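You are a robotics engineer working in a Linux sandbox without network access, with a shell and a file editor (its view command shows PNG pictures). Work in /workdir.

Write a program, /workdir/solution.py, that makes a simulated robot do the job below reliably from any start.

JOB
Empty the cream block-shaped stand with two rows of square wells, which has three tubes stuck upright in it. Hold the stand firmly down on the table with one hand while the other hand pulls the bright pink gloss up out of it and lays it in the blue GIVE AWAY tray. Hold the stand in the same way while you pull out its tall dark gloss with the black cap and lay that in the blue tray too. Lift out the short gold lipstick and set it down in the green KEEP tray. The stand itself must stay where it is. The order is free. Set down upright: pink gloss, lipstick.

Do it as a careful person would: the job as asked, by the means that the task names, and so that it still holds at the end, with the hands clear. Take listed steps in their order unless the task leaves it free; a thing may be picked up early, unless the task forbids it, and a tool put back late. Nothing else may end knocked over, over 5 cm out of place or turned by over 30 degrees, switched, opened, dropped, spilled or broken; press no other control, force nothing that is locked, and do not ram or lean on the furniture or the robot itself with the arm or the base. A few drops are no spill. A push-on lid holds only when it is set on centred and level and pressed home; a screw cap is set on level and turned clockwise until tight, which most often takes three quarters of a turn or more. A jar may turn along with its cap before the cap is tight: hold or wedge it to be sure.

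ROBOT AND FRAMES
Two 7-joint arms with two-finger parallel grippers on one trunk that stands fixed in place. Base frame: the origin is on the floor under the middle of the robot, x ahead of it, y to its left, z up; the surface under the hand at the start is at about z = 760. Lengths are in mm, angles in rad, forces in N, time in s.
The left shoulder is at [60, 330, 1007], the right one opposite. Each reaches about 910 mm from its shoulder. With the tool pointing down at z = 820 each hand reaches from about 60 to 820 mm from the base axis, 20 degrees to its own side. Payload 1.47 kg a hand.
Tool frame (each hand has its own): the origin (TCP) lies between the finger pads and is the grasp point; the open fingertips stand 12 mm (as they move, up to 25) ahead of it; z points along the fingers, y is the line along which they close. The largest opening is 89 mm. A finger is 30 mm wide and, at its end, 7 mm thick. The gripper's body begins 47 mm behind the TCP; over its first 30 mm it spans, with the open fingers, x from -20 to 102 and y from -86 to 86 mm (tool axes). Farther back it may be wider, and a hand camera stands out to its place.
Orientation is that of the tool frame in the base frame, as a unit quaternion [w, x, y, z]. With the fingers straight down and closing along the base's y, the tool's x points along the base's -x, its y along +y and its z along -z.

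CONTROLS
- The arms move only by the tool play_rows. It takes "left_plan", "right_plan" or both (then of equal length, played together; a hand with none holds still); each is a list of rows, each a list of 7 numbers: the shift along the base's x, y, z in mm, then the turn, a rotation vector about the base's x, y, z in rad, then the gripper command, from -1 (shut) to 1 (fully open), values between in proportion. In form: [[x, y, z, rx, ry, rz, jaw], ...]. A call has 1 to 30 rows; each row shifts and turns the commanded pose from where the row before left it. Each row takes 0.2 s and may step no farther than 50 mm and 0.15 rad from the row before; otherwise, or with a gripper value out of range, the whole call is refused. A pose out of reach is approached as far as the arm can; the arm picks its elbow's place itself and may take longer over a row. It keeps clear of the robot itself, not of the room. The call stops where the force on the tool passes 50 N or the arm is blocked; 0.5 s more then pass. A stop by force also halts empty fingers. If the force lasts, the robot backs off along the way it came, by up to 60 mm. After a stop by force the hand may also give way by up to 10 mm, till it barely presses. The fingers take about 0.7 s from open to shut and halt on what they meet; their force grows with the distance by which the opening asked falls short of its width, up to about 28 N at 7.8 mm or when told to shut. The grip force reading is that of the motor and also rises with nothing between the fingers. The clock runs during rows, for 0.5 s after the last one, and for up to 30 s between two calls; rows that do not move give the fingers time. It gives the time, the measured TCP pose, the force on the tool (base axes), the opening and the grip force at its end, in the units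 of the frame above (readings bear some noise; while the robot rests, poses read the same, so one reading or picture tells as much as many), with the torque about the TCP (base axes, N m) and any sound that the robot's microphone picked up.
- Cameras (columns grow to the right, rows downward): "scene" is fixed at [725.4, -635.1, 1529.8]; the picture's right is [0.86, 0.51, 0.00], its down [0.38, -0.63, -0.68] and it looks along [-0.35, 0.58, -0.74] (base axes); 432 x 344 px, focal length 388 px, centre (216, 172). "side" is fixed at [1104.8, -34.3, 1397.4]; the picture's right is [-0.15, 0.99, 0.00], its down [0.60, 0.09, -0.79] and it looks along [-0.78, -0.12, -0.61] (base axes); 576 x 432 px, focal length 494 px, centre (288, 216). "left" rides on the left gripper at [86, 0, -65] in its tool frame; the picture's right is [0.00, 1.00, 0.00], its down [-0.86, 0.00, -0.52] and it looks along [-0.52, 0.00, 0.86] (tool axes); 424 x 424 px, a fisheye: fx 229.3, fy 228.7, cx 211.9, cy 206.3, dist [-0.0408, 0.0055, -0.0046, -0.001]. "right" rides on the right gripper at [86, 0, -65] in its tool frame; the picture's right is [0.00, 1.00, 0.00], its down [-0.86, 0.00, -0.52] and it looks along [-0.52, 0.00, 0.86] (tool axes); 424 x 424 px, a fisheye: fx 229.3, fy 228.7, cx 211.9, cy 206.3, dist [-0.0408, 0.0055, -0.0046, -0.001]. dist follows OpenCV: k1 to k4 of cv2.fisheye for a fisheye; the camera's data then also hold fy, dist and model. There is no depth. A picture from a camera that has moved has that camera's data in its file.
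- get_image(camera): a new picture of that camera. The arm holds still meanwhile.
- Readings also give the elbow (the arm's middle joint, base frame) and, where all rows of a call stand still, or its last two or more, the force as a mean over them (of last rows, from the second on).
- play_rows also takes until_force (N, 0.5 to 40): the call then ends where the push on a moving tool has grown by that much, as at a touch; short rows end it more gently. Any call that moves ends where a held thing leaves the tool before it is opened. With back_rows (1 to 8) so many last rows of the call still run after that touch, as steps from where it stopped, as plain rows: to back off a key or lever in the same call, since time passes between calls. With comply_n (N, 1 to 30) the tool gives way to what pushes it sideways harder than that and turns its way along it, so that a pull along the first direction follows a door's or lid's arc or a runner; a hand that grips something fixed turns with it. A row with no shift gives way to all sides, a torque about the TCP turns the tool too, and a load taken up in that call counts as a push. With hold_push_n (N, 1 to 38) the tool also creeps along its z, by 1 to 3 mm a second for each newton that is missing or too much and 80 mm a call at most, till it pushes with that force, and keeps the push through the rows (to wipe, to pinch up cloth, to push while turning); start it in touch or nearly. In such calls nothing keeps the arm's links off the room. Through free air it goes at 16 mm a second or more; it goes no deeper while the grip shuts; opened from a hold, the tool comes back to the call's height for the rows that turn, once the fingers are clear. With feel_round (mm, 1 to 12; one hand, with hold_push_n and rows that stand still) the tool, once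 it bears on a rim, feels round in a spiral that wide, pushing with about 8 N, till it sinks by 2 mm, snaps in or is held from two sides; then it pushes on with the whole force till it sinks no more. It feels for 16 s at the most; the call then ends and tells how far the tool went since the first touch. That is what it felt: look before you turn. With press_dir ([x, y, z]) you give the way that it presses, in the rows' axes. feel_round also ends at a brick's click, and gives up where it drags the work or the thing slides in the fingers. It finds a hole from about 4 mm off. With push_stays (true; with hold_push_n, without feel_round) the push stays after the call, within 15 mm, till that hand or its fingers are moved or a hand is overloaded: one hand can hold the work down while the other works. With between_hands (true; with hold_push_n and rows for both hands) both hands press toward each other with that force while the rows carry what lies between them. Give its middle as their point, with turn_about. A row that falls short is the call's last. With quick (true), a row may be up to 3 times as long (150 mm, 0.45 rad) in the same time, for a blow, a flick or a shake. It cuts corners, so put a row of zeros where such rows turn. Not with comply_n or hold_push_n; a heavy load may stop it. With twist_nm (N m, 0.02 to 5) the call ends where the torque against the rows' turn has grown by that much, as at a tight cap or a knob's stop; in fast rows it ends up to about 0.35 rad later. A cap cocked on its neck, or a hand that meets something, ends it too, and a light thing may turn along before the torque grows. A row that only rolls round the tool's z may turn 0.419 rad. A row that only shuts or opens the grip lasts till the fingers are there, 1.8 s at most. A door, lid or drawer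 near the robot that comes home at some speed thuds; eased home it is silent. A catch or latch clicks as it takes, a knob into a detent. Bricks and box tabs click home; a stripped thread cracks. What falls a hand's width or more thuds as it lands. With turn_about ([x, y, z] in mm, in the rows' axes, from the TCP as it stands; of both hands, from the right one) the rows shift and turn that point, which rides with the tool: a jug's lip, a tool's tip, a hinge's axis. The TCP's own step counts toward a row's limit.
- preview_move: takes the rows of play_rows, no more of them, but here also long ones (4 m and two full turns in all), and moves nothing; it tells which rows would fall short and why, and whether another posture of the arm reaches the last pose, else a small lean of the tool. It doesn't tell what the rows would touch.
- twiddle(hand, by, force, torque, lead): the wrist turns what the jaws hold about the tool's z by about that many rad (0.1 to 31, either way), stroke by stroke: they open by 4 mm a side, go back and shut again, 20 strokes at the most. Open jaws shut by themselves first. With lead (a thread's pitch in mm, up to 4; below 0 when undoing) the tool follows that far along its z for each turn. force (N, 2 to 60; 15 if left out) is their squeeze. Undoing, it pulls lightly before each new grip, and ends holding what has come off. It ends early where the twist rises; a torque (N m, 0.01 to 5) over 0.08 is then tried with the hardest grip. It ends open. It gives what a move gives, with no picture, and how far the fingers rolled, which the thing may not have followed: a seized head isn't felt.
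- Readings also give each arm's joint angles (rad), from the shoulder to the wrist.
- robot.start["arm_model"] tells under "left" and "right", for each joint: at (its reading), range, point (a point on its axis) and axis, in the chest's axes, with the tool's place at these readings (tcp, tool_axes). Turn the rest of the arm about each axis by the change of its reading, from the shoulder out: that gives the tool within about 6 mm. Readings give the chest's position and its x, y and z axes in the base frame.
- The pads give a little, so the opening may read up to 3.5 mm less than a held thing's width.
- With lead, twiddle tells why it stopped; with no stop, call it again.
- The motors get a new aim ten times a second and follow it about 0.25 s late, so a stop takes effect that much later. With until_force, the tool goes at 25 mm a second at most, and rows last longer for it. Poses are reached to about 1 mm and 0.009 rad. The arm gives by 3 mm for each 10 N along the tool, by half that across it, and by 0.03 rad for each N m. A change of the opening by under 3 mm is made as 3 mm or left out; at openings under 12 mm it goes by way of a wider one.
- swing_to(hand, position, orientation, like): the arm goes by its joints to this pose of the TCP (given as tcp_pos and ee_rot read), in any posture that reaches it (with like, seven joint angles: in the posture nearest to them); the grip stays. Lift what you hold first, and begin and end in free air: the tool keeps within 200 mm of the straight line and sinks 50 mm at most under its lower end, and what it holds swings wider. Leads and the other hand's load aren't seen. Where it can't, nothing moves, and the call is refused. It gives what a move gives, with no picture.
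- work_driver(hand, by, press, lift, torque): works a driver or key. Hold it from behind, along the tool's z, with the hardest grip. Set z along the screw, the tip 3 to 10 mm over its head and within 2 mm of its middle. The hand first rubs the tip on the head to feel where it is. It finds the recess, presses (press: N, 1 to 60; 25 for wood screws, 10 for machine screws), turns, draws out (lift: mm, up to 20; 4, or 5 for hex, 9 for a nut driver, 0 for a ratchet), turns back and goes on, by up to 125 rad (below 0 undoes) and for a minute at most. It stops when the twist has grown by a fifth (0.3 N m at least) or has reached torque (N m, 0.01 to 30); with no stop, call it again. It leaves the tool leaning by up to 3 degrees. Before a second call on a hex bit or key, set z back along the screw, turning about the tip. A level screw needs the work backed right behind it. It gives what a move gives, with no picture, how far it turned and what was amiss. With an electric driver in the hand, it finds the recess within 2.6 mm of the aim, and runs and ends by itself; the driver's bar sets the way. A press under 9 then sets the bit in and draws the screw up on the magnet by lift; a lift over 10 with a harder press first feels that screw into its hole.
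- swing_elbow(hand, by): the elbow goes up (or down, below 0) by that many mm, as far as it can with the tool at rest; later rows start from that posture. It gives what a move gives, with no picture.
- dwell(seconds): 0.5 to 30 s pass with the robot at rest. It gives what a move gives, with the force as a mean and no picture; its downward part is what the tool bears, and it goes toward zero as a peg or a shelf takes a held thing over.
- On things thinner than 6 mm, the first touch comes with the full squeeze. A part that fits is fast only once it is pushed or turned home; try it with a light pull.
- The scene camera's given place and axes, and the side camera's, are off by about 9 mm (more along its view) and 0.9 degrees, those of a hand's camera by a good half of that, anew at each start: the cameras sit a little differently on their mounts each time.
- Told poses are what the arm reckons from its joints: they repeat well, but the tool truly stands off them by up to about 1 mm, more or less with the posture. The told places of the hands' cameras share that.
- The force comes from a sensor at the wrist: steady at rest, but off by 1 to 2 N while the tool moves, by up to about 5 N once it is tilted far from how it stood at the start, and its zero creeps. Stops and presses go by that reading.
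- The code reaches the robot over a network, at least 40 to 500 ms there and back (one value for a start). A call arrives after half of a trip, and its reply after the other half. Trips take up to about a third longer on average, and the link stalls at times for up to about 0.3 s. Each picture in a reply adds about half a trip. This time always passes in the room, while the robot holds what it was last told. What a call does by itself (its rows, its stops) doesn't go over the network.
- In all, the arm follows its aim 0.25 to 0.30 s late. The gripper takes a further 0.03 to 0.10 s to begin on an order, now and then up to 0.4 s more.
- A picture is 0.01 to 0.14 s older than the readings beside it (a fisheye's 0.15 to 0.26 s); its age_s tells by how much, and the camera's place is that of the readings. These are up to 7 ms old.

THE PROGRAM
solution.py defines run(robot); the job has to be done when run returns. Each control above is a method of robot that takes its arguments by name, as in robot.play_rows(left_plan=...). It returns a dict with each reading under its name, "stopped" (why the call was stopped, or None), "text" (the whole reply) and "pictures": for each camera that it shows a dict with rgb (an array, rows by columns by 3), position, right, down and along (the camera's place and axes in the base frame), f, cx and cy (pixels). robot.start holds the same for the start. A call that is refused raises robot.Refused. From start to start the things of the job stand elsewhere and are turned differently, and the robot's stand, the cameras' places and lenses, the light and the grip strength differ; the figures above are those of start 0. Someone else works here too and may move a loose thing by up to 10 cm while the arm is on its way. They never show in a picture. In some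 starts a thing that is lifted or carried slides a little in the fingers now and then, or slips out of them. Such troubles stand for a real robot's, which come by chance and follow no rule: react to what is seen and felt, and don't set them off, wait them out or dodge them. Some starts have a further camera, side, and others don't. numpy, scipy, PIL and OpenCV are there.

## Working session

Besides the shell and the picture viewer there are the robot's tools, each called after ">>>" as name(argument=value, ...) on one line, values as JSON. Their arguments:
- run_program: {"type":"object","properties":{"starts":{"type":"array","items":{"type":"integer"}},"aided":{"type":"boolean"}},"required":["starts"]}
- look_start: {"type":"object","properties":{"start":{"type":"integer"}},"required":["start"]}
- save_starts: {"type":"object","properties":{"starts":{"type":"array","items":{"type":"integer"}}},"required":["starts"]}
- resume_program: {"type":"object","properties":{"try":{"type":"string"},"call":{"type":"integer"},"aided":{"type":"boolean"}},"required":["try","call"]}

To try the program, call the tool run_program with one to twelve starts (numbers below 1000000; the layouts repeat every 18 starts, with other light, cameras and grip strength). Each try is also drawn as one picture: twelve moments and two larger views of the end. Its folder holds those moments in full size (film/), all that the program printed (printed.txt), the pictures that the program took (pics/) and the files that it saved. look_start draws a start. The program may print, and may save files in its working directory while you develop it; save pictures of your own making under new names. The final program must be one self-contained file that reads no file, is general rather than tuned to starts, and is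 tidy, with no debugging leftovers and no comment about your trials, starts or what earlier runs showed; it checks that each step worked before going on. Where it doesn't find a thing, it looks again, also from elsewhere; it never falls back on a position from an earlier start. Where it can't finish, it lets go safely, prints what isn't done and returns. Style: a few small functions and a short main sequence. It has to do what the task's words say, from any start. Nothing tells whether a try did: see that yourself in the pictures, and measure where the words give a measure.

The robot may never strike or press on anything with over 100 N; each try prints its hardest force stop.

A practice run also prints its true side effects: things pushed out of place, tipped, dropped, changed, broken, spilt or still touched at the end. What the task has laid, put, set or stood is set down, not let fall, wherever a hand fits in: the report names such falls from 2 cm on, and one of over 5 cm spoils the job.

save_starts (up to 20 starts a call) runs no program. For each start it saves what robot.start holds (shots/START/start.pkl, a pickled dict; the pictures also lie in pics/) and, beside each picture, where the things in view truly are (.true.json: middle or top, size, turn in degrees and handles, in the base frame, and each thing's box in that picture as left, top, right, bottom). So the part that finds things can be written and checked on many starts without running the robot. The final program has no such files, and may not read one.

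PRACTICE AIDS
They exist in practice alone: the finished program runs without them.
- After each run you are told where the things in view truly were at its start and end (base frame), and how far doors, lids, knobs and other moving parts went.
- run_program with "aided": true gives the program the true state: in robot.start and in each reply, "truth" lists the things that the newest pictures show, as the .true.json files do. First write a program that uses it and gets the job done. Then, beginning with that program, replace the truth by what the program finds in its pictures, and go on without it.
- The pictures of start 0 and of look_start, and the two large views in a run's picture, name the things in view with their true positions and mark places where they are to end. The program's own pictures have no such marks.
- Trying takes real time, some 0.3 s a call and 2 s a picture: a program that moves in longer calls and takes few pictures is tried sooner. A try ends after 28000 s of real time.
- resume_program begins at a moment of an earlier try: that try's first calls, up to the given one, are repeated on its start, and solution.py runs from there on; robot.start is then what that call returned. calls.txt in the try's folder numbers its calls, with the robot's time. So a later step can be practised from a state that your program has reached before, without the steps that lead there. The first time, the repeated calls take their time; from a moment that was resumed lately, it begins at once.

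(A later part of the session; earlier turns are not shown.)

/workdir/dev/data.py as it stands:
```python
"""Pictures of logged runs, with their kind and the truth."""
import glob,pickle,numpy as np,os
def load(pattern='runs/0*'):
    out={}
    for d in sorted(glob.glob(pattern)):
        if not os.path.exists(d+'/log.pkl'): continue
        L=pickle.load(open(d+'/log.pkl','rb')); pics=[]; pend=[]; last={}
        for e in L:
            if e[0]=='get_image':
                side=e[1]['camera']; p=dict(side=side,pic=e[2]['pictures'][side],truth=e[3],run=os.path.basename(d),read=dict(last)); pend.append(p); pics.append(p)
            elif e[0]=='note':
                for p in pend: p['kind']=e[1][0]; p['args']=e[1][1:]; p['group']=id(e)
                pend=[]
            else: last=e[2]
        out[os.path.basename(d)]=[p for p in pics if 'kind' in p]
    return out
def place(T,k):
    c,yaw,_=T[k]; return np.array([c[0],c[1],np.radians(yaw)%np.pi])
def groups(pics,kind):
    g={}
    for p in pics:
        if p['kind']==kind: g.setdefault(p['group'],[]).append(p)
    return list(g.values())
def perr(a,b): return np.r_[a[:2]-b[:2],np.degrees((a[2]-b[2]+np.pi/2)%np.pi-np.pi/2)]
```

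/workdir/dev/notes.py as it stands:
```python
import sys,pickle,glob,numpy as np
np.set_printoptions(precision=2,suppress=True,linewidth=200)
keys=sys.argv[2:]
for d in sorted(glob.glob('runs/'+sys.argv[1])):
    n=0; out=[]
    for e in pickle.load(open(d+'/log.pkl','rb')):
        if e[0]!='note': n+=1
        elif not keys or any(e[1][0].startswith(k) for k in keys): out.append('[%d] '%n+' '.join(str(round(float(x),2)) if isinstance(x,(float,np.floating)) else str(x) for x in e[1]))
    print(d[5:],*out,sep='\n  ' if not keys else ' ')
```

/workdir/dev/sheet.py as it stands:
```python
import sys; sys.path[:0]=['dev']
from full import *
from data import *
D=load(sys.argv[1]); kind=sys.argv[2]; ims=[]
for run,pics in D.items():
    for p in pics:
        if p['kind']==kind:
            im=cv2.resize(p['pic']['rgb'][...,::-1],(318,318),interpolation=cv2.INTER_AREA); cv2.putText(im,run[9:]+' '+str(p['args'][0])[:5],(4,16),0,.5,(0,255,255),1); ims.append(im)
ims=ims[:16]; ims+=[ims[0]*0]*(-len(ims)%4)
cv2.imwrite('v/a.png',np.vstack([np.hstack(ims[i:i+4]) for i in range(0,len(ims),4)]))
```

>>> run_program(starts=[22,23,24,25,26,27,28,29,30,31,32,33], aided=true)

```text
start 22: the program ran to its end; ended at 386 s after 205 calls; force stops 0; side effects: none; picture: runs/011_start22/film.png
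truly, at the start (base frame, mm): lipstick stand middle [525.0, 80.0, 778.0], turned -64.0 degrees; fuchsia lip gloss middle [569.0, 23.0, 794.0], turned -19.0 degrees; give away tray top [495.0, -250.0, 764.0], turned 18.0 degrees; berry lip gloss middle [507.0, 149.0, 796.0], turned -94.0 degrees; keep tray top [665.0, -20.0, 764.0], turned -90.0 degrees; berry lip gloss wand middle [507.0, 149.0, 815.0], turned -94.0 degrees; scarlet lipstick cap middle [481.0, 136.0, 817.0], turned -84.0 degrees; give away tray middle [495.0, -250.0, 774.0], turned 18.0 degrees; fuchsia lip gloss wand middle [569.0, 23.0, 812.0], turned -19.0 degrees; nude lip gloss middle [679.0, -165.0, 767.0], turned -174.0 degrees; nude lip gloss wand middle [681.0, -184.0, 767.0], turned -174.0 degrees; keep tray middle [665.0, -20.0, 774.0], turned -90.0 degrees; clear lip gloss wand middle [753.0, -171.0, 767.0], turned 176.0 degrees; clear lip gloss middle [754.0, -152.0, 767.0], turned 176.0 degrees; coral lip gloss middle [767.0, -183.0, 767.0], turned -4.0 degrees; peach mini lip gloss middle [740.0, 163.0, 767.0], turned -39.0 degrees
truly, at the end (base frame, mm): lipstick stand middle [525.0, 78.0, 778.0], turned -64.0 degrees; fuchsia lip gloss middle [454.0, -265.0, 794.0], turned -19.0 degrees; give away tray top [495.0, -250.0, 764.0], turned 18.0 degrees; berry lip gloss middle [534.0, -238.0, 796.0], turned -154.0 degrees; scarlet lipstick middle [669.0, -16.0, 779.0], turned -84.0 degrees; keep tray top [665.0, -20.0, 764.0], turned -90.0 degrees; fuchsia lip gloss wand middle [454.0, -265.0, 812.0], turned -19.0 degrees; berry lip gloss wand middle [534.0, -238.0, 815.0], turned -154.0 degrees; give away tray middle [495.0, -250.0, 774.0], turned 18.0 degrees; glass of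 water middle [650.0, -550.0, 806.0], turned -90.0 degrees
[37 70s] plan gold lipstick right 0.16 True
[62 118s] plan pink gloss right 0.19 True
[97 192s] plan dark gloss right 1.2 True
[177 343s] stray gold lipstick 0.73 [668.12 -15.39 764.  ]
[190 362s] stray dark gloss 0.99 [ 534.27 -238.54  764.  ]
[203 382s] stray pink gloss 0.82 [ 453.41 -265.11  764.  ]
Done: the stand is empty and all three tubes are in their trays.
cpu 43

start 23: the program ran to its end; ended at 435 s after 205 calls; force stops 0; side effects: none; picture: runs/011_start23/film.png
truly, at the start (base frame, mm): lipstick stand middle [655.0, 122.0, 778.0], turned 120.0 degrees; fuchsia lip gloss middle [607.0, 175.0, 794.0], turned 165.0 degrees; give away tray top [469.0, -224.0, 764.0], turned -64.0 degrees; berry lip gloss middle [678.0, 54.0, 796.0], turned 90.0 degrees; keep tray top [715.0, -70.0, 764.0], turned -90.0 degrees; fuchsia lip gloss wand middle [607.0, 175.0, 812.0], turned 165.0 degrees; give away tray middle [469.0, -224.0, 774.0], turned -64.0 degrees; berry lip gloss wand middle [678.0, 54.0, 815.0], turned 90.0 degrees; scarlet lipstick cap middle [703.0, 69.0, 817.0], turned 100.0 degrees
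truly, at the end (base frame, mm): lipstick stand middle [654.0, 120.0, 778.0], turned 120.0 degrees; fuchsia lip gloss middle [450.0, -187.0, 794.0], turned 135.0 degrees; give away tray top [469.0, -224.0, 764.0], turned -64.0 degrees; berry lip gloss middle [487.0, -262.0, 796.0], turned 90.0 degrees; scarlet lipstick middle [719.0, -64.0, 779.0], turned 101.0 degrees; keep tray top [715.0, -70.0, 764.0], turned -90.0 degrees; berry lip gloss wand middle [487.0, -262.0, 815.0], turned 90.0 degrees; fuchsia lip gloss wand middle [450.0, -187.0, 812.0], turned 135.0 degrees; give away tray middle [469.0, -224.0, 774.0], turned -64.0 degrees
[37 78s] plan dark gloss right 1.19 True
[73 171s] plan gold lipstick right 0.13 True
[97 220s] plan pink gloss right 1.53 True
[177 387s] stray gold lipstick 0.62 [718.32 -62.8  764.  ]
[190 409s] stray dark gloss 0.94 [ 486.25 -261.75  764.  ]
[203 431s] stray pink gloss 0.83 [ 449.41 -186.01  764.  ]
Done: the stand is empty and all three tubes are in their trays.
cpu 53

start 24: the program ran to its end; ended at 447 s after 207 calls; force stops 0; side effects: none; picture: runs/011_start24/film.png
truly, at the start (base frame, mm): lipstick stand middle [614.0, 147.0, 778.0], turned 154.0 degrees; fuchsia lip gloss middle [545.0, 165.0, 794.0], turned -161.0 degrees; give away tray top [493.0, -278.0, 764.0], turned -3.0 degrees; berry lip gloss middle [671.0, 104.0, 796.0], turned 124.0 degrees; keep tray top [715.0, -20.0, 764.0], turned -90.0 degrees; fuchsia lip gloss wand middle [545.0, 165.0, 812.0], turned -161.0 degrees; give away tray middle [493.0, -278.0, 774.0], turned -3.0 degrees; berry lip gloss wand middle [671.0, 104.0, 815.0], turned 124.0 degrees; scarlet lipstick cap middle [683.0, 129.0, 817.0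], turned 134.0 degrees; nude lip gloss middle [729.0, -165.0, 767.0], turned -174.0 degrees; nude lip gloss wand middle [731.0, -184.0, 767.0], turned -174.0 degrees; keep tray middle [715.0, -20.0, 774.0], turned -90.0 degrees
truly, at the end (base frame, mm): lipstick stand middle [614.0, 148.0, 778.0], turned 154.0 degrees; fuchsia lip gloss middle [450.0, -278.0, 794.0], turned 169.0 degrees; give away tray top [493.0, -278.0, 764.0], turned -3.0 degrees; berry lip gloss middle [534.0, -281.0, 796.0], turned 124.0 degrees; scarlet lipstick middle [721.0, -13.0, 779.0], turned -136.0 degrees; keep tray top [715.0, -20.0, 764.0], turned -90.0 degrees; fuchsia lip gloss wand middle [450.0, -278.0, 812.0], turned 169.0 degrees; berry lip gloss wand middle [534.0, -281.0, 815.0], turned 124.0 degrees; give away tray middle [493.0, -278.0, 774.0], turned -3.0 degrees
[37 78s] plan pink gloss right 0.35 True
[73 164s] plan gold lipstick left 0.62 True
[98 225s] plan dark gloss right 0.43 True
[179 397s] stray gold lipstick 0.7 [720.54 -12.12 764.  ]
[192 419s] stray dark gloss 1.0 [ 534.51 -280.82  764.  ]
[205 442s] stray pink gloss 0.85 [ 449.72 -276.99  764.  ]
Done: the stand is empty and all three tubes are in their trays.
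cpu 38

start 25: the program ran to its end; ended at 489 s after 210 calls; force stops 0; side effects: none; picture: runs/011_start25/film.png
truly, at the start (base frame, mm): lipstick stand middle [644.0, 176.0, 778.0], turned 115.0 degrees; fuchsia lip gloss middle [601.0, 233.0, 794.0], turned 160.0 degrees; give away tray top [522.0, -215.0, 764.0], turned 79.0 degrees; berry lip gloss middle [661.0, 107.0, 796.0], turned 85.0 degrees; scarlet lipstick middle [687.0, 119.0, 779.0], turned 95.0 degrees; keep tray top [665.0, -70.0, 764.0], turned -90.0 degrees; fuchsia lip gloss wand middle [601.0, 233.0, 812.0], turned 160.0 degrees; berry lip gloss wand middle [661.0, 107.0, 815.0], turned 85.0 degrees; scarlet lipstick cap middle [687.0, 119.0, 817.0], turned 95.0 degrees; give away tray middle [522.0, -215.0, 774.0], turned 79.0 degrees; peach mini lip gloss middle [740.0, 113.0, 767.0], turned -39.0 degrees; pink mini lip gloss middle [751.0, 104.0, 766.0], turned -39.0 degrees; peach mini lip gloss wand middle [750.0, 125.0, 767.0], turned -39.0 degrees
truly, at the end (base frame, mm): lipstick stand middle [644.0, 175.0, 778.0], turned 115.0 degrees; fuchsia lip gloss middle [532.0, -174.0, 794.0], turned 130.0 degrees; give away tray top [522.0, -215.0, 764.0], turned 79.0 degrees; berry lip gloss middle [513.0, -258.0, 796.0], turned 85.0 degrees; scarlet lipstick middle [668.0, -67.0, 779.0], turned 66.0 degrees; keep tray top [665.0, -70.0, 764.0], turned -90.0 degrees; berry lip gloss wand middle [513.0, -258.0, 815.0], turned 85.0 degrees; fuchsia lip gloss wand middle [532.0, -174.0, 812.0], turned 130.0 degrees; give away tray middle [522.0, -215.0, 774.0], turned 79.0 degrees
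[39 86s] plan gold lipstick left 1.08 True
[64 160s] plan dark gloss right 0.56 True
[100 250s] plan pink gloss right 1.91 True
   CALL 133 play_rows None ['left hand out of reach, approached as far as the arm can: row 7 (row 7: the arm is stretched; short by 19.0 mm and 0.0 rad)']
[182 435s] stray gold lipstick 0.67 [667.81 -66.56 764.  ]
[195 459s] stray dark gloss 0.93 [ 513.16 -257.48  764.  ]
[208 483s] stray pink gloss 0.79 [ 532.43 -172.56  764.  ]
Done: the stand is empty and all three tubes are in their trays.
cpu 55

start 26: the program ran to its end; ended at 426 s after 207 calls; force stops 0; side effects: none; picture: runs/011_start26/film.png
truly, at the start (base frame, mm): lipstick stand middle [400.0, 151.0, 778.0], turned 118.0 degrees; fuchsia lip gloss middle [355.0, 206.0, 794.0], turned 163.0 degrees; give away tray top [459.0, -334.0, 764.0], turned 86.0 degrees; berry lip gloss middle [421.0, 83.0, 796.0], turned 88.0 degrees; scarlet lipstick middle [445.0, 96.0, 779.0], turned 98.0 degrees; keep tray top [551.0, 14.0, 764.0], turned -100.0 degrees; fuchsia lip gloss wand middle [355.0, 206.0, 812.0], turned 163.0 degrees; berry lip gloss wand middle [421.0, 83.0, 815.0], turned 88.0 degrees; scarlet lipstick cap middle [445.0, 96.0, 817.0], turned 98.0 degrees; keep tray middle [551.0, 14.0, 774.0], turned -100.0 degrees; give away tray middle [459.0, -334.0, 774.0], turned 86.0 degrees; peach mini lip gloss middle [690.0, 113.0, 767.0], turned -39.0 degrees; peach mini lip gloss wand middle [700.0, 125.0, 767.0], turned -39.0 degrees; pink mini lip gloss middle [701.0, 103.0, 766.0], turned -39.0 degrees; nude lip gloss middle [629.0, -215.0, 767.0], turned -174.0 degrees; pink mini lip gloss wand middle [709.0, 113.0, 766.0], turned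 -39.0 degrees
truly, at the end (base frame, mm): lipstick stand middle [401.0, 152.0, 778.0], turned 118.0 degrees; fuchsia lip gloss middle [460.0, -298.0, 794.0], turned 103.0 degrees; give away tray top [459.0, -334.0, 764.0], turned 86.0 degrees; berry lip gloss middle [456.0, -379.0, 796.0], turned 88.0 degrees; scarlet lipstick middle [549.0, 19.0, 779.0], turned 98.0 degrees; keep tray top [551.0, 14.0, 764.0], turned -100.0 degrees; berry lip gloss wand middle [456.0, -379.0, 815.0], turned 88.0 degrees; fuchsia lip gloss wand middle [460.0, -298.0, 812.0], turned 103.0 degrees; give away tray middle [459.0, -334.0, 774.0], turned 86.0 degrees; glass of water middle [600.0, -600.0, 806.0], turned -90.0 degrees
[37 76s] plan gold lipstick right 0.0 True
[62 127s] plan dark gloss right 0.2 True
[97 205s] plan pink gloss right 0.73 True
[178 376s] stray gold lipstick 0.73 [549.01  18.5  764.  ]
[192 399s] stray dark gloss 0.92 [ 456.01 -379.19  764.  ]
[205 421s] stray pink gloss 0.83 [ 460.23 -297.47  764.  ]
Done: the stand is empty and all three tubes are in their trays.
cpu 40

start 27: the program ran to its end; ended at 389 s after 207 calls; force stops 0; side effects: none; picture: runs/011_start27/film.png
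truly, at the start (base frame, mm): lipstick stand middle [418.0, 226.0, 778.0], turned 67.0 degrees; fuchsia lip gloss middle [433.0, 296.0, 794.0], turned 112.0 degrees; give away tray top [482.0, -308.0, 764.0], turned -43.0 degrees; berry lip gloss middle [377.0, 167.0, 796.0], turned 37.0 degrees; scarlet lipstick middle [403.0, 156.0, 779.0], turned 47.0 degrees; keep tray top [602.0, 17.0, 764.0], turned 112.0 degrees; berry lip gloss wand middle [377.0, 167.0, 815.0], turned 37.0 degrees; scarlet lipstick cap middle [403.0, 156.0, 817.0], turned 47.0 degrees; fuchsia lip gloss wand middle [433.0, 296.0, 812.0], turned 112.0 degrees; give away tray middle [482.0, -308.0, 774.0], turned -43.0 degrees; keep tray middle [602.0, 17.0, 774.0], turned 112.0 degrees; nude lip gloss middle [679.0, -215.0, 767.0], turned -174.0 degrees; nude lip gloss wand middle [681.0, -234.0, 767.0], turned -174.0 degrees; clear lip gloss middle [754.0, -202.0, 767.0], turned 176.0 degrees; clear lip gloss wand middle [753.0, -221.0, 767.0], turned 176.0 degrees; slim cherry lipstick middle [770.0, -96.0, 766.0], turned -22.0 degrees
truly, at the end (base frame, mm): lipstick stand middle [418.0, 224.0, 778.0], turned 67.0 degrees; fuchsia lip gloss middle [509.0, -340.0, 794.0], turned 110.0 degrees; give away tray top [482.0, -308.0, 764.0], turned -43.0 degrees; berry lip gloss middle [451.0, -281.0, 796.0], turned -21.0 degrees; scarlet lipstick middle [605.0, 22.0, 779.0], turned 46.0 degrees; keep tray top [602.0, 17.0, 764.0], turned 112.0 degrees; berry lip gloss wand middle [451.0, -281.0, 815.0], turned -21.0 degrees; fuchsia lip gloss wand middle [509.0, -340.0, 812.0], turned 110.0 degrees; give away tray middle [482.0, -308.0, 774.0], turned -43.0 degrees
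[37 68s] plan gold lipstick right 0.03 True
[62 115s] plan dark gloss right 0.27 True
[97 188s] plan pink gloss right 0.78 True
[178 345s] stray gold lipstick 0.45 [604.77  20.57 764.  ]
[192 365s] stray dark gloss 0.95 [ 450.83 -280.44  764.  ]
[205 385s] stray pink gloss 0.82 [ 508.79 -339.42  764.  ]
Done: the stand is empty and all three tubes are in their trays.
cpu 39

start 28: the program ran to its end; ended at 701 s after 317 calls; force stops 0; side effects: none; picture: runs/011_start28/film.png
truly, at the start (base frame, mm): lipstick stand middle [520.0, -76.0, 778.0], turned 100.0 degrees; fuchsia lip gloss middle [494.0, -10.0, 794.0], turned 145.0 degrees; give away tray top [398.0, -223.0, 764.0], turned -91.0 degrees; berry lip gloss middle [519.0, -147.0, 796.0], turned 70.0 degrees; keep tray top [665.0, -120.0, 764.0], turned -90.0 degrees; fuchsia lip gloss wand middle [494.0, -10.0, 812.0], turned 145.0 degrees; berry lip gloss wand middle [519.0, -147.0, 815.0], turned 70.0 degrees; give away tray middle [398.0, -223.0, 774.0], turned -91.0 degrees; scarlet lipstick cap middle [546.0, -142.0, 817.0], turned 80.0 degrees; nude lip gloss middle [679.0, -265.0, 767.0], turned -174.0 degrees; nude lip gloss wand middle [681.0, -284.0, 767.0], turned -174.0 degrees; keep tray middle [665.0, -120.0, 774.0], turned -90.0 degrees
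truly, at the end (base frame, mm): lipstick stand middle [518.0, -77.0, 778.0], turned 100.0 degrees; fuchsia lip gloss middle [396.0, -260.0, 794.0], turned 116.0 degrees; give away tray top [398.0, -223.0, 764.0], turned -91.0 degrees; berry lip gloss middle [400.0, -174.0, 796.0], turned 70.0 degrees; scarlet lipstick middle [667.0, -116.0, 779.0], turned 80.0 degrees; keep tray top [665.0, -120.0, 764.0], turned -90.0 degrees; fuchsia lip gloss wand middle [396.0, -260.0, 812.0], turned 116.0 degrees; berry lip gloss wand middle [400.0, -174.0, 815.0], turned 70.0 degrees; give away tray middle [398.0, -223.0, 774.0], turned -91.0 degrees; scarlet lipstick cap middle [667.0, -116.0, 817.0], turned 80.0 degrees; nude lip gloss middle [679.0, -265.0, 767.0], turned -174.0 degrees; nude lip gloss wand middle [681.0, -284.0, 767.0], turned -174.0 degrees; keep tray middle [665.0, -120.0, 774.0], turned -90.0 degrees; clear lip gloss middle [754.0, -252.0, 767.0], turned 176.0 degrees; clear lip gloss wand middle [753.0, -271.0, 767.0], turned 176.0 degrees; coral lip gloss middle [767.0, -283.0, 767.0], turned -4.0 degrees
[37 84s] plan gold lipstick right 0.0 True
[62 140s] plan dark gloss right 0.34 True
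[102 233s] plan pink gloss right 0.99 True
[182 422s] stray gold lipstick 0.73 [ 667.51 -115.7   764.  ]
[195 447s] stray dark gloss 0.51 [ 401.16 -178.87  764.  ]
Setback: the dark gloss is nowhere to be seen
[243 548s] stray gold lipstick 0.69 [ 667.51 -115.7   764.  ]
[256 573s] stray dark gloss 0.52 [ 400.66 -177.87  764.  ]
Setback: the dark gloss is nowhere to be seen
[304 674s] stray gold lipstick 0.74 [ 667.51 -115.7   764.  ]
[317 700s] stray dark gloss 0.53 [ 401.66 -177.87  764.  ]
Setback: the dark gloss is nowhere to be seen
Not done
cpu 64

start 29: the program ran to its end; ended at 509 s after 268 calls; force stops 0; side effects: none; picture: runs/011_start29/film.png
truly, at the start (base frame, mm): lipstick stand middle [531.0, 309.0, 778.0], turned 31.0 degrees; fuchsia lip gloss middle [584.0, 357.0, 794.0], turned 76.0 degrees; give away tray top [424.0, -236.0, 764.0], turned 44.0 degrees; berry lip gloss middle [464.0, 285.0, 796.0], turned 1.0 degrees; scarlet lipstick middle [478.0, 261.0, 779.0], turned 11.0 degrees; keep tray top [598.0, -5.0, 764.0], turned -139.0 degrees; berry lip gloss wand middle [464.0, 285.0, 815.0], turned 1.0 degrees; scarlet lipstick cap middle [478.0, 261.0, 817.0], turned 11.0 degrees; fuchsia lip gloss wand middle [584.0, 357.0, 812.0], turned 76.0 degrees; give away tray middle [424.0, -236.0, 774.0], turned 44.0 degrees; swatch tile middle [730.0, 455.0, 763.0], turned -87.0 degrees; peach mini lip gloss middle [740.0, 163.0, 767.0], turned -39.0 degrees; keep tray middle [598.0, -5.0, 774.0], turned -139.0 degrees; peach mini lip gloss wand middle [750.0, 175.0, 767.0], turned -39.0 degrees; pink mini lip gloss middle [751.0, 153.0, 766.0], turned -39.0 degrees; pink mini lip gloss wand middle [759.0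, 163.0, 766.0], turned -39.0 degrees
truly, at the end (base frame, mm): lipstick stand middle [531.0, 309.0, 778.0], turned 31.0 degrees; fuchsia lip gloss middle [584.0, 357.0, 794.0], turned 76.0 degrees; give away tray top [424.0, -236.0, 764.0], turned 44.0 degrees; berry lip gloss middle [460.0, 283.0, 797.0], turned -1.0 degrees; scarlet lipstick middle [598.0, 0.0, 779.0], turned 11.0 degrees; keep tray top [598.0, -5.0, 764.0], turned -139.0 degrees; give away tray middle [424.0, -236.0, 774.0], turned 44.0 degrees; berry lip gloss wand middle [455.0, 280.0, 815.0], turned -1.0 degrees; nude lip gloss wand middle [681.0, -184.0, 767.0], turned -174.0 degrees; fuchsia lip gloss wand middle [584.0, 357.0, 812.0], turned 76.0 degrees; nude lip gloss middle [679.0, -165.0, 767.0], turned -174.0 degrees; glass of water middle [650.0, -550.0, 806.0], turned -90.0 degrees; makeup brush middle [710.0, -440.0, 776.0], turned -10.0 degrees; scarlet lipstick cap middle [598.0, 0.0, 817.0], turned 11.0 degrees; clear lip gloss wand middle [753.0, -171.0, 767.0], turned 176.0 degrees; keep tray middle [598.0, -5.0, 774.0], turned -139.0 degrees
[39 75s] plan gold lipstick right 0.53 True
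[64 125s] plan dark gloss right 0.79 True
   TRUTH change 83 dark (array([464., 285., 796.]), 1.0, 0) -> (array([460., 283., 797.]), -2.0, 19)
   TRUTH change 83 darkcap (array([464., 285., 815.]), 1.0, 0) -> (array([455., 280., 815.]), -2.0, 19)
   CALL 83 play_rows stopped in row 9 (right hand): the held thing left the tool; the commanded pose is now the measured one []
Setback: the right hand did not get where it should (stopped in row 9 (right hand): the held thing left the tool; the commanded pose is now the measured one)
[136 282s] stray gold lipstick 0.72 [598.23  -0.05 764.  ]
Setback: the dark gloss is not between the fingers
[192 380s] stray gold lipstick 0.74 [597.73  -0.05 764.  ]
[205 400s] stray dark gloss 0.3 [ 384.23 -255.33  764.  ]
Setback: the dark gloss is nowhere to be seen
[255 488s] stray gold lipstick 0.74 [598.23  -0.05 764.  ]
[268 508s] stray dark gloss 0.28 [ 384.23 -255.33  764.  ]
Setback: the dark gloss is nowhere to be seen
Not done
cpu 72

start 30: the program ran to its end; ended at 412 s after 205 calls; force stops 0; side effects: none; picture: runs/011_start30/film.png
truly, at the start (base frame, mm): lipstick stand middle [416.0, 220.0, 778.0], turned 8.0 degrees; fuchsia lip gloss middle [483.0, 244.0, 794.0], turned 53.0 degrees; give away tray top [507.0, -238.0, 764.0], turned -16.0 degrees; berry lip gloss middle [345.0, 224.0, 796.0], turned -22.0 degrees; scarlet lipstick middle [349.0, 196.0, 779.0], turned -12.0 degrees; keep tray top [615.0, -20.0, 764.0], turned -90.0 degrees; fuchsia lip gloss wand middle [483.0, 244.0, 812.0], turned 53.0 degrees; berry lip gloss wand middle [345.0, 224.0, 815.0], turned -22.0 degrees; scarlet lipstick cap middle [349.0, 196.0, 817.0], turned -12.0 degrees; give away tray middle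 [507.0, -238.0, 774.0], turned -16.0 degrees; nude lip gloss middle [629.0, -165.0, 767.0], turned -174.0 degrees; nude lip gloss wand middle [631.0, -184.0, 767.0], turned -174.0 degrees; keep tray middle [615.0, -20.0, 774.0], turned -90.0 degrees; clear lip gloss wand middle [703.0, -171.0, 767.0], turned 176.0 degrees; clear lip gloss middle [704.0, -152.0, 767.0], turned 176.0 degrees; coral lip gloss middle [717.0, -182.0, 767.0], turned -4.0 degrees
truly, at the end (base frame, mm): lipstick stand middle [418.0, 219.0, 778.0], turned 8.0 degrees; fuchsia lip gloss middle [465.0, -227.0, 794.0], turned 54.0 degrees; give away tray top [507.0, -238.0, 764.0], turned -16.0 degrees; berry lip gloss middle [546.0, -248.0, 796.0], turned -52.0 degrees; scarlet lipstick middle [617.0, -16.0, 779.0], turned -12.0 degrees; keep tray top [615.0, -20.0, 764.0], turned -90.0 degrees; fuchsia lip gloss wand middle [465.0, -227.0, 812.0], turned 54.0 degrees; berry lip gloss wand middle [546.0, -248.0, 815.0], turned -52.0 degrees; give away tray middle [507.0, -238.0, 774.0], turned -16.0 degrees; glass of water middle [600.0, -550.0, 806.0], turned -90.0 degrees
[37 74s] plan gold lipstick right 0.05 True
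[62 128s] plan dark gloss right 0.52 True
[97 208s] plan pink gloss right 0.39 True
[177 365s] stray gold lipstick 0.67 [617.94 -16.5  764.  ]
[190 386s] stray dark gloss 0.94 [ 547.34 -248.42  764.  ]
[203 408s] stray pink gloss 0.77 [ 465.37 -227.33  764.  ]
Done: the stand is empty and all three tubes are in their trays.
cpu 33

start 31: the program ran to its end; ended at 453 s after 205 calls; force stops 0; side effects: none; picture: runs/011_start31/film.png
truly, at the start (base frame, mm): lipstick stand middle [408.0, -133.0, 778.0], turned -84.0 degrees; fuchsia lip gloss middle [429.0, -201.0, 794.0], turned -39.0 degrees; give away tray top [491.0, -322.0, 764.0], turned 87.0 degrees; berry lip gloss middle [415.0, -62.0, 796.0], turned -114.0 degrees; keep tray top [615.0, -70.0, 764.0], turned -90.0 degrees; fuchsia lip gloss wand middle [429.0, -201.0, 812.0], turned -39.0 degrees; berry lip gloss wand middle [415.0, -62.0, 815.0], turned -114.0 degrees; give away tray middle [491.0, -322.0, 774.0], turned 87.0 degrees; scarlet lipstick cap middle [387.0, -65.0, 817.0], turned -104.0 degrees; glass of water middle [600.0, -600.0, 806.0], turned -90.0 degrees; nude lip gloss wand middle [631.0, -234.0, 767.0], turned -174.0 degrees; makeup brush middle [660.0, -490.0, 776.0], turned -10.0 degrees; nude lip gloss middle [629.0, -215.0, 767.0], turned -174.0 degrees
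truly, at the end (base frame, mm): lipstick stand middle [407.0, -134.0, 778.0], turned -84.0 degrees; fuchsia lip gloss middle [492.0, -282.0, 794.0], turned -39.0 degrees; give away tray top [491.0, -322.0, 764.0], turned 87.0 degrees; berry lip gloss middle [487.0, -368.0, 796.0], turned -114.0 degrees; scarlet lipstick middle [618.0, -67.0, 779.0], turned -134.0 degrees; keep tray top [615.0, -70.0, 764.0], turned -90.0 degrees; berry lip gloss wand middle [487.0, -368.0, 815.0], turned -114.0 degrees; fuchsia lip gloss wand middle [492.0, -282.0, 812.0], turned -39.0 degrees; give away tray middle [491.0, -322.0, 774.0], turned 87.0 degrees; glass of water middle [600.0, -600.0, 806.0], turned -90.0 degrees
[37 82s] plan gold lipstick right 0.03 True
[62 138s] plan dark gloss right 0.41 True
[97 224s] plan pink gloss right 0.12 True
[177 399s] stray gold lipstick 0.79 [618.57 -67.1  764.  ]
[190 423s] stray dark gloss 0.96 [ 487.27 -368.28  764.  ]
[203 447s] stray pink gloss 0.86 [ 492.43 -281.46  764.  ]
Done: the stand is empty and all three tubes are in their trays.
cpu 33

start 32: the program ran to its end; ended at 666 s after 319 calls; force stops 0; side effects: stand is still touched; picture: runs/011_start32/film.png
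truly, at the start (base frame, mm): lipstick stand middle [680.0, 107.0, 778.0], turned -60.0 degrees; fuchsia lip gloss middle [728.0, 54.0, 794.0], turned -15.0 degrees; give away tray top [549.0, -149.0, 764.0], turned -68.0 degrees; berry lip gloss middle [657.0, 174.0, 796.0], turned -90.0 degrees; keep tray top [715.0, -120.0, 764.0], turned -90.0 degrees; scarlet lipstick cap middle [633.0, 160.0, 817.0], turned -80.0 degrees; berry lip gloss wand middle [657.0, 174.0, 815.0], turned -90.0 degrees; give away tray middle [549.0, -149.0, 774.0], turned -68.0 degrees; fuchsia lip gloss wand middle [728.0, 54.0, 812.0], turned -15.0 degrees
truly, at the end (base frame, mm): lipstick stand middle [680.0, 106.0, 778.0], turned -60.0 degrees; fuchsia lip gloss middle [566.0, -184.0, 794.0], turned -15.0 degrees; give away tray top [549.0, -149.0, 764.0], turned -68.0 degrees; berry lip gloss middle [657.0, 173.0, 796.0], turned -90.0 degrees; scarlet lipstick middle [719.0, -116.0, 779.0], turned -79.0 degrees; keep tray top [715.0, -120.0, 764.0], turned -90.0 degrees; berry lip gloss wand middle [657.0, 173.0, 815.0], turned -90.0 degrees; peach mini lip gloss middle [790.0, 63.0, 767.0], turned -39.0 degrees; peach mini lip gloss wand middle [800.0, 75.0, 767.0], turned -39.0 degrees; pink mini lip gloss middle [801.0, 53.0, 766.0], turned -39.0 degrees; pink mini lip gloss wand middle [809.0, 63.0, 766.0], turned -39.0 degrees; dusty rose lip gloss middle [819.0, 53.0, 767.0], turned -40.0 degrees; plum lip gloss middle [827.0, 38.0, 767.0], turned -40.0 degrees; dusty rose lip gloss wand middle [830.0, 66.0, 767.0], turned -40.0 degrees; plum lip gloss wand middle [838.0, 51.0, 767.0], turned -40.0 degrees; slim lilac lip gloss middle [841.0, 36.0, 765.0], turned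 -41.0 degrees
[37 73s] plan gold lipstick right 0.24 True
[62 120s] plan pink gloss right 0.66 True
[97 216s] plan dark gloss left 0.15 False
Setback: the left arm found no clear way
[155 335s] stray gold lipstick 0.74 [ 718.44 -116.07  764.  ]
[168 355s] stray pink gloss 0.84 [ 564.78 -184.87  764.  ]
[170 359s] plan dark gloss left 0.15 False
Setback: the left arm found no clear way
[226 474s] stray gold lipstick 0.77 [ 718.44 -116.07  764.  ]
[239 494s] stray pink gloss 0.83 [ 564.78 -184.87  764.  ]
[241 498s] plan dark gloss left 0.15 False
Setback: the left arm found no clear way
[297 614s] stray gold lipstick 0.79 [ 717.94 -116.07  764.  ]
[310 634s] stray pink gloss 0.84 [ 564.78 -184.37  764.  ]
[312 638s] plan dark gloss left 0.15 False
Setback: the left arm found no clear way
Not done
cpu 120

start 33: the program ran to its end; ended at 564 s after 317 calls; force stops 0; side effects: none; picture: runs/011_start33/film.png
truly, at the start (base frame, mm): lipstick stand middle [491.0, -8.0, 778.0], turned 163.0 degrees; fuchsia lip gloss middle [420.0, -1.0, 794.0], turned -152.0 degrees; give away tray top [416.0, -226.0, 764.0], turned -105.0 degrees; berry lip gloss middle [554.0, -42.0, 796.0], turned 133.0 degrees; keep tray top [665.0, -70.0, 764.0], turned -90.0 degrees; fuchsia lip gloss wand middle [420.0, -1.0, 812.0], turned -152.0 degrees; give away tray middle [416.0, -226.0, 774.0], turned -105.0 degrees; berry lip gloss wand middle [554.0, -42.0, 815.0], turned 133.0 degrees; scarlet lipstick cap middle [562.0, -15.0, 817.0], turned 143.0 degrees; nude lip gloss middle [679.0, -215.0, 767.0], turned -174.0 degrees; nude lip gloss wand middle [681.0, -234.0, 767.0], turned -174.0 degrees; keep tray middle [665.0, -70.0, 774.0], turned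 -90.0 degrees; clear lip gloss wand middle [753.0, -221.0, 767.0], turned 176.0 degrees; clear lip gloss middle [754.0, -202.0, 767.0], turned 176.0 degrees
truly, at the end (base frame, mm): lipstick stand middle [493.0, -8.0, 778.0], turned 163.0 degrees; fuchsia lip gloss middle [424.0, -177.0, 794.0], turned -152.0 degrees; give away tray top [416.0, -226.0, 764.0], turned -105.0 degrees; berry lip gloss middle [399.0, -256.0, 796.0], turned 133.0 degrees; scarlet lipstick middle [668.0, -67.0, 779.0], turned 143.0 degrees; keep tray top [665.0, -70.0, 764.0], turned -90.0 degrees; berry lip gloss wand middle [399.0, -256.0, 815.0], turned 133.0 degrees; fuchsia lip gloss wand middle [424.0, -177.0, 812.0], turned -152.0 degrees; give away tray middle [416.0, -226.0, 774.0], turned -105.0 degrees; nude lip gloss wand middle [681.0, -234.0, 767.0], turned -174.0 degrees; nude lip gloss middle [679.0, -215.0, 767.0], turned -174.0 degrees; glass of water middle [650.0, -600.0, 806.0], turned -90.0 degrees; scarlet lipstick cap middle [668.0, -67.0, 817.0], turned 143.0 degrees; clear lip gloss wand middle [753.0, -221.0, 767.0], turned 176.0 degrees; makeup brush middle [710.0, -490.0, 776.0], turned -10.0 degrees; keep tray middle [665.0, -70.0, 774.0], turned -90.0 degrees
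[37 69s] plan gold lipstick right 0.07 True
[62 119s] plan dark gloss right 0.19 True
[102 196s] plan pink gloss right 0.14 True
[182 342s] stray gold lipstick 0.54 [667.07 -66.97 764.  ]
[195 362s] stray dark gloss 0.51 [ 397.45 -282.21  764.  ]
Setback: the dark gloss is nowhere to be seen
[243 444s] stray gold lipstick 0.59 [667.07 -66.97 764.  ]
[256 464s] stray dark gloss 0.48 [ 400.45 -283.36  764.  ]
Setback: the dark gloss is nowhere to be seen
[304 544s] stray gold lipstick 0.55 [667.07 -66.97 764.  ]
[317 564s] stray dark gloss 0.47 [ 395.29 -282.28  764.  ]
Setback: the dark gloss is nowhere to be seen
Not done
cpu 58
```

```bash
cd /workdir && python3 dev/notes.py '011_start[23][83]' tray check 'wide blue' set; python3 dev/notes.py '011_start29' well grip; python3 - <<'EOF'
import pickle,numpy as np,cv2
np.set_printoptions(precision=1,suppress=True,linewidth=200)
L=[e for e in pickle.load(open('/workdir/runs/011_start29/log.pkl','rb')) if e[0]!='note']
for i in range(80,86):
    n,k,r,T=L[i]
    print(i+1,n,{a:(b if 'plan' not in a else (len(b),np.array(b).sum(0)[:3])) for a,b in k.items() if a not in('orientation','like')},r.get('clock'),r.get('right_tcp_pos'),r.get('right_gripper_width'),r.get('right_grasp_force'),r.get('right_force'),T['dark'])
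print(L[82][2].keys())
EOF
python3 dev/sheet.py 'runs/011*[23][83]' 'tray look'
```

```text
011_start23 [35] wide blue tray 0.79 [ 468.   -224.      2.04] [62] tray look blue 0.6 [0. 2. 0.] [64] set down True [-0.53 -0.58  1.04] [ 0.5  0.5 21.1] [68] check dark gloss 1.0 [1.25 0.94 0.  ] [89] tray look green 0.61 [-2.  -4.   0.1] [91] set down True [0.8  0.33 0.04] [0.  0.2 0.4] [95] check gold lipstick 0.78 [-1.  0.  0.] [120] tray look blue 0.57 [ 4.    0.   -0.05] [122] set down True [0.1  0.28 1.34] [ 1.   0.7 19.7] [126] check pink gloss 1.0 [-0.6  1.2  0. ] [164] wide blue tray 0.76 [ 466.   -224.      2.04]
011_start28 [35] wide blue tray 0.8 [ 394.   -232.      1.52] [54] tray look green 0.61 [-6. -2.  0.] [56] set down True [ 0.3  0.2 -0.4] [-0.1 -0.5 -0.2] [60] check gold lipstick 0.86 [0. 0. 0.] [86] tray look blue 0.77 [ 4. 16.  0.] [91] tray look blue 0.81 [2. 0. 0.] [93] set down True [0.02 0.25 1.64] [ 0.6  0.6 21. ] [97] check dark gloss 1.0 [ 0.29 -0.57  0.  ] [125] tray look blue 0.69 [ 6.   -6.    0.05] [127] set down True [-0.71 -0.3   0.04] [ 1.5  1.1 20.9] [131] check pink gloss 0.96 [0.   0.29 0.  ] [169] wide blue tray 0.71 [ 394.   -232.      1.52] [230] wide blue tray 0.73 [ 394.   -232.      1.52] [291] wide blue tray 0.7 [ 394.   -232.      1.52]
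011_start33 [35] wide blue tray 0.75 [ 406.   -242.      1.31] [54] tray look green 0.74 [-2.  0.  0.] [56] set down True [-0.1  0.6  0.2] [ 0.4 -0.4  0.1] [60] check gold lipstick 0.83 [0. 0. 0.] [86] tray look blue 0.71 [ 6.   26.   -0.05] [91] tray look blue 0.7 [-2. -2.  0.] [93] set down True [ 0.25 -0.02  0.54] [-0.9 -0.6 20.5] [97] check dark gloss 1.0 [-0.09 -1.77  0.  ] [125] tray look blue 0.61 [  8.   -10.     0.05] [127] set down True [-0.38 -1.41  0.44] [-0.3 -0.6 20.6] [131] check pink gloss 1.0 [-1.   -0.33  0.  ] [169] wide blue tray 0.67 [ 406.   -242.      1.31] [230] wide blue tray 0.65 [ 414.   -228.      1.31] [291] wide blue tray 0.7 [ 406.   -242.      1.31]
011_start29 [37] well gold lipstick 0.58 [478.48 261.18 764.  ] [37] well dark gloss 0.79 [463.48 284.9  764.  ] [37] well pink gloss 0.98 [584.24 357.49 764.  ] [50] grip 18.7 [0.  0.  0.1] [ 0.3 -0.1 -0.2] [82] grip 14.8 [-0.2 -0.2 -0.3] [ 0.2 -0.2 21.1] [123] well gold lipstick 0.01 [550.2  304.54 764.  ] [136] well pink gloss 0.98 [584.5  357.05 764.  ] [179] well gold lipstick 0.0 [502.31 275.52 764.  ] [192] well dark gloss 0.56 [526.48 289.33 764.  ] [242] well gold lipstick 0.0 [478.41 260.82 764.  ] [255] well dark gloss 0.56 [526.25 289.26 764.  ]
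81 play_rows {'right_plan': (13, array([  0.1,  -0.2, -54.7])), 'until_force': 5} 181.3 [461.5, 284.2, 831.4] 35.6 0.0 [-0.2, -0.2, -0.3] (array([464., 285., 796.]), 1.0, 0)
82 play_rows {'right_plan': (3, array([0., 0., 0.]))} 183.0 [461.2, 284.0, 831.6] 14.8 27.2 [-0.2, -0.2, -0.3] (array([464., 285., 796.]), 1.0, 0)
83 play_rows {'right_plan': (12, array([ -0. ,  -0.3, 116.1]))} 185.3 [461.4, 283.3, 934.0] 0.0 22.3 [-0.3, 0.1, -0.5] (array([460., 283., 797.]), -2.0, 19)
84 play_rows {'right_plan': (5, array([ 0.,  0., 56.]))} 187.0 [460.6, 283.1, 990.1] 0.0 21.1 [0.0, 0.2, -0.3] (array([460., 283., 797.]), -2.0, 19)
85 swing_to {'hand': 'right', 'position': [330.0, -430.0, 1080.0]} 190.6 [329.8, -430.4, 1080.0] 0.0 21.2 [-0.2, 0.0, -0.2] (array([460., 283., 797.]), -2.0, 19)
86 play_rows {'left_plan': (6, array([ 9.8,  0.1, 28. ]))} 192.6 [330.3, -430.1, 1080.3] 0.0 21.7 [-0.1, 0.0, -0.3] (array([460., 283., 797.]), -1.0, 19)
dict_keys(['stopped', 'clock', 'left_tcp_pos', 'left_ee_rot', 'left_force', 'left_still pressing with', 'left_moment', 'left_gripper_width', 'left_grasp_force', 'left_joint angles', 'left_elbow', 'right_tcp_pos', 'right_ee_rot', 'right_force', 'right_moment', 'right_gripper_width', 'right_grasp_force', 'right_joint angles', 'right_elbow', "right joints allow a turn about the tool's z of", 'chest position', 'chest axes', 'stopped in row 9 (right hand)', 'truth', 'pictures'])
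```

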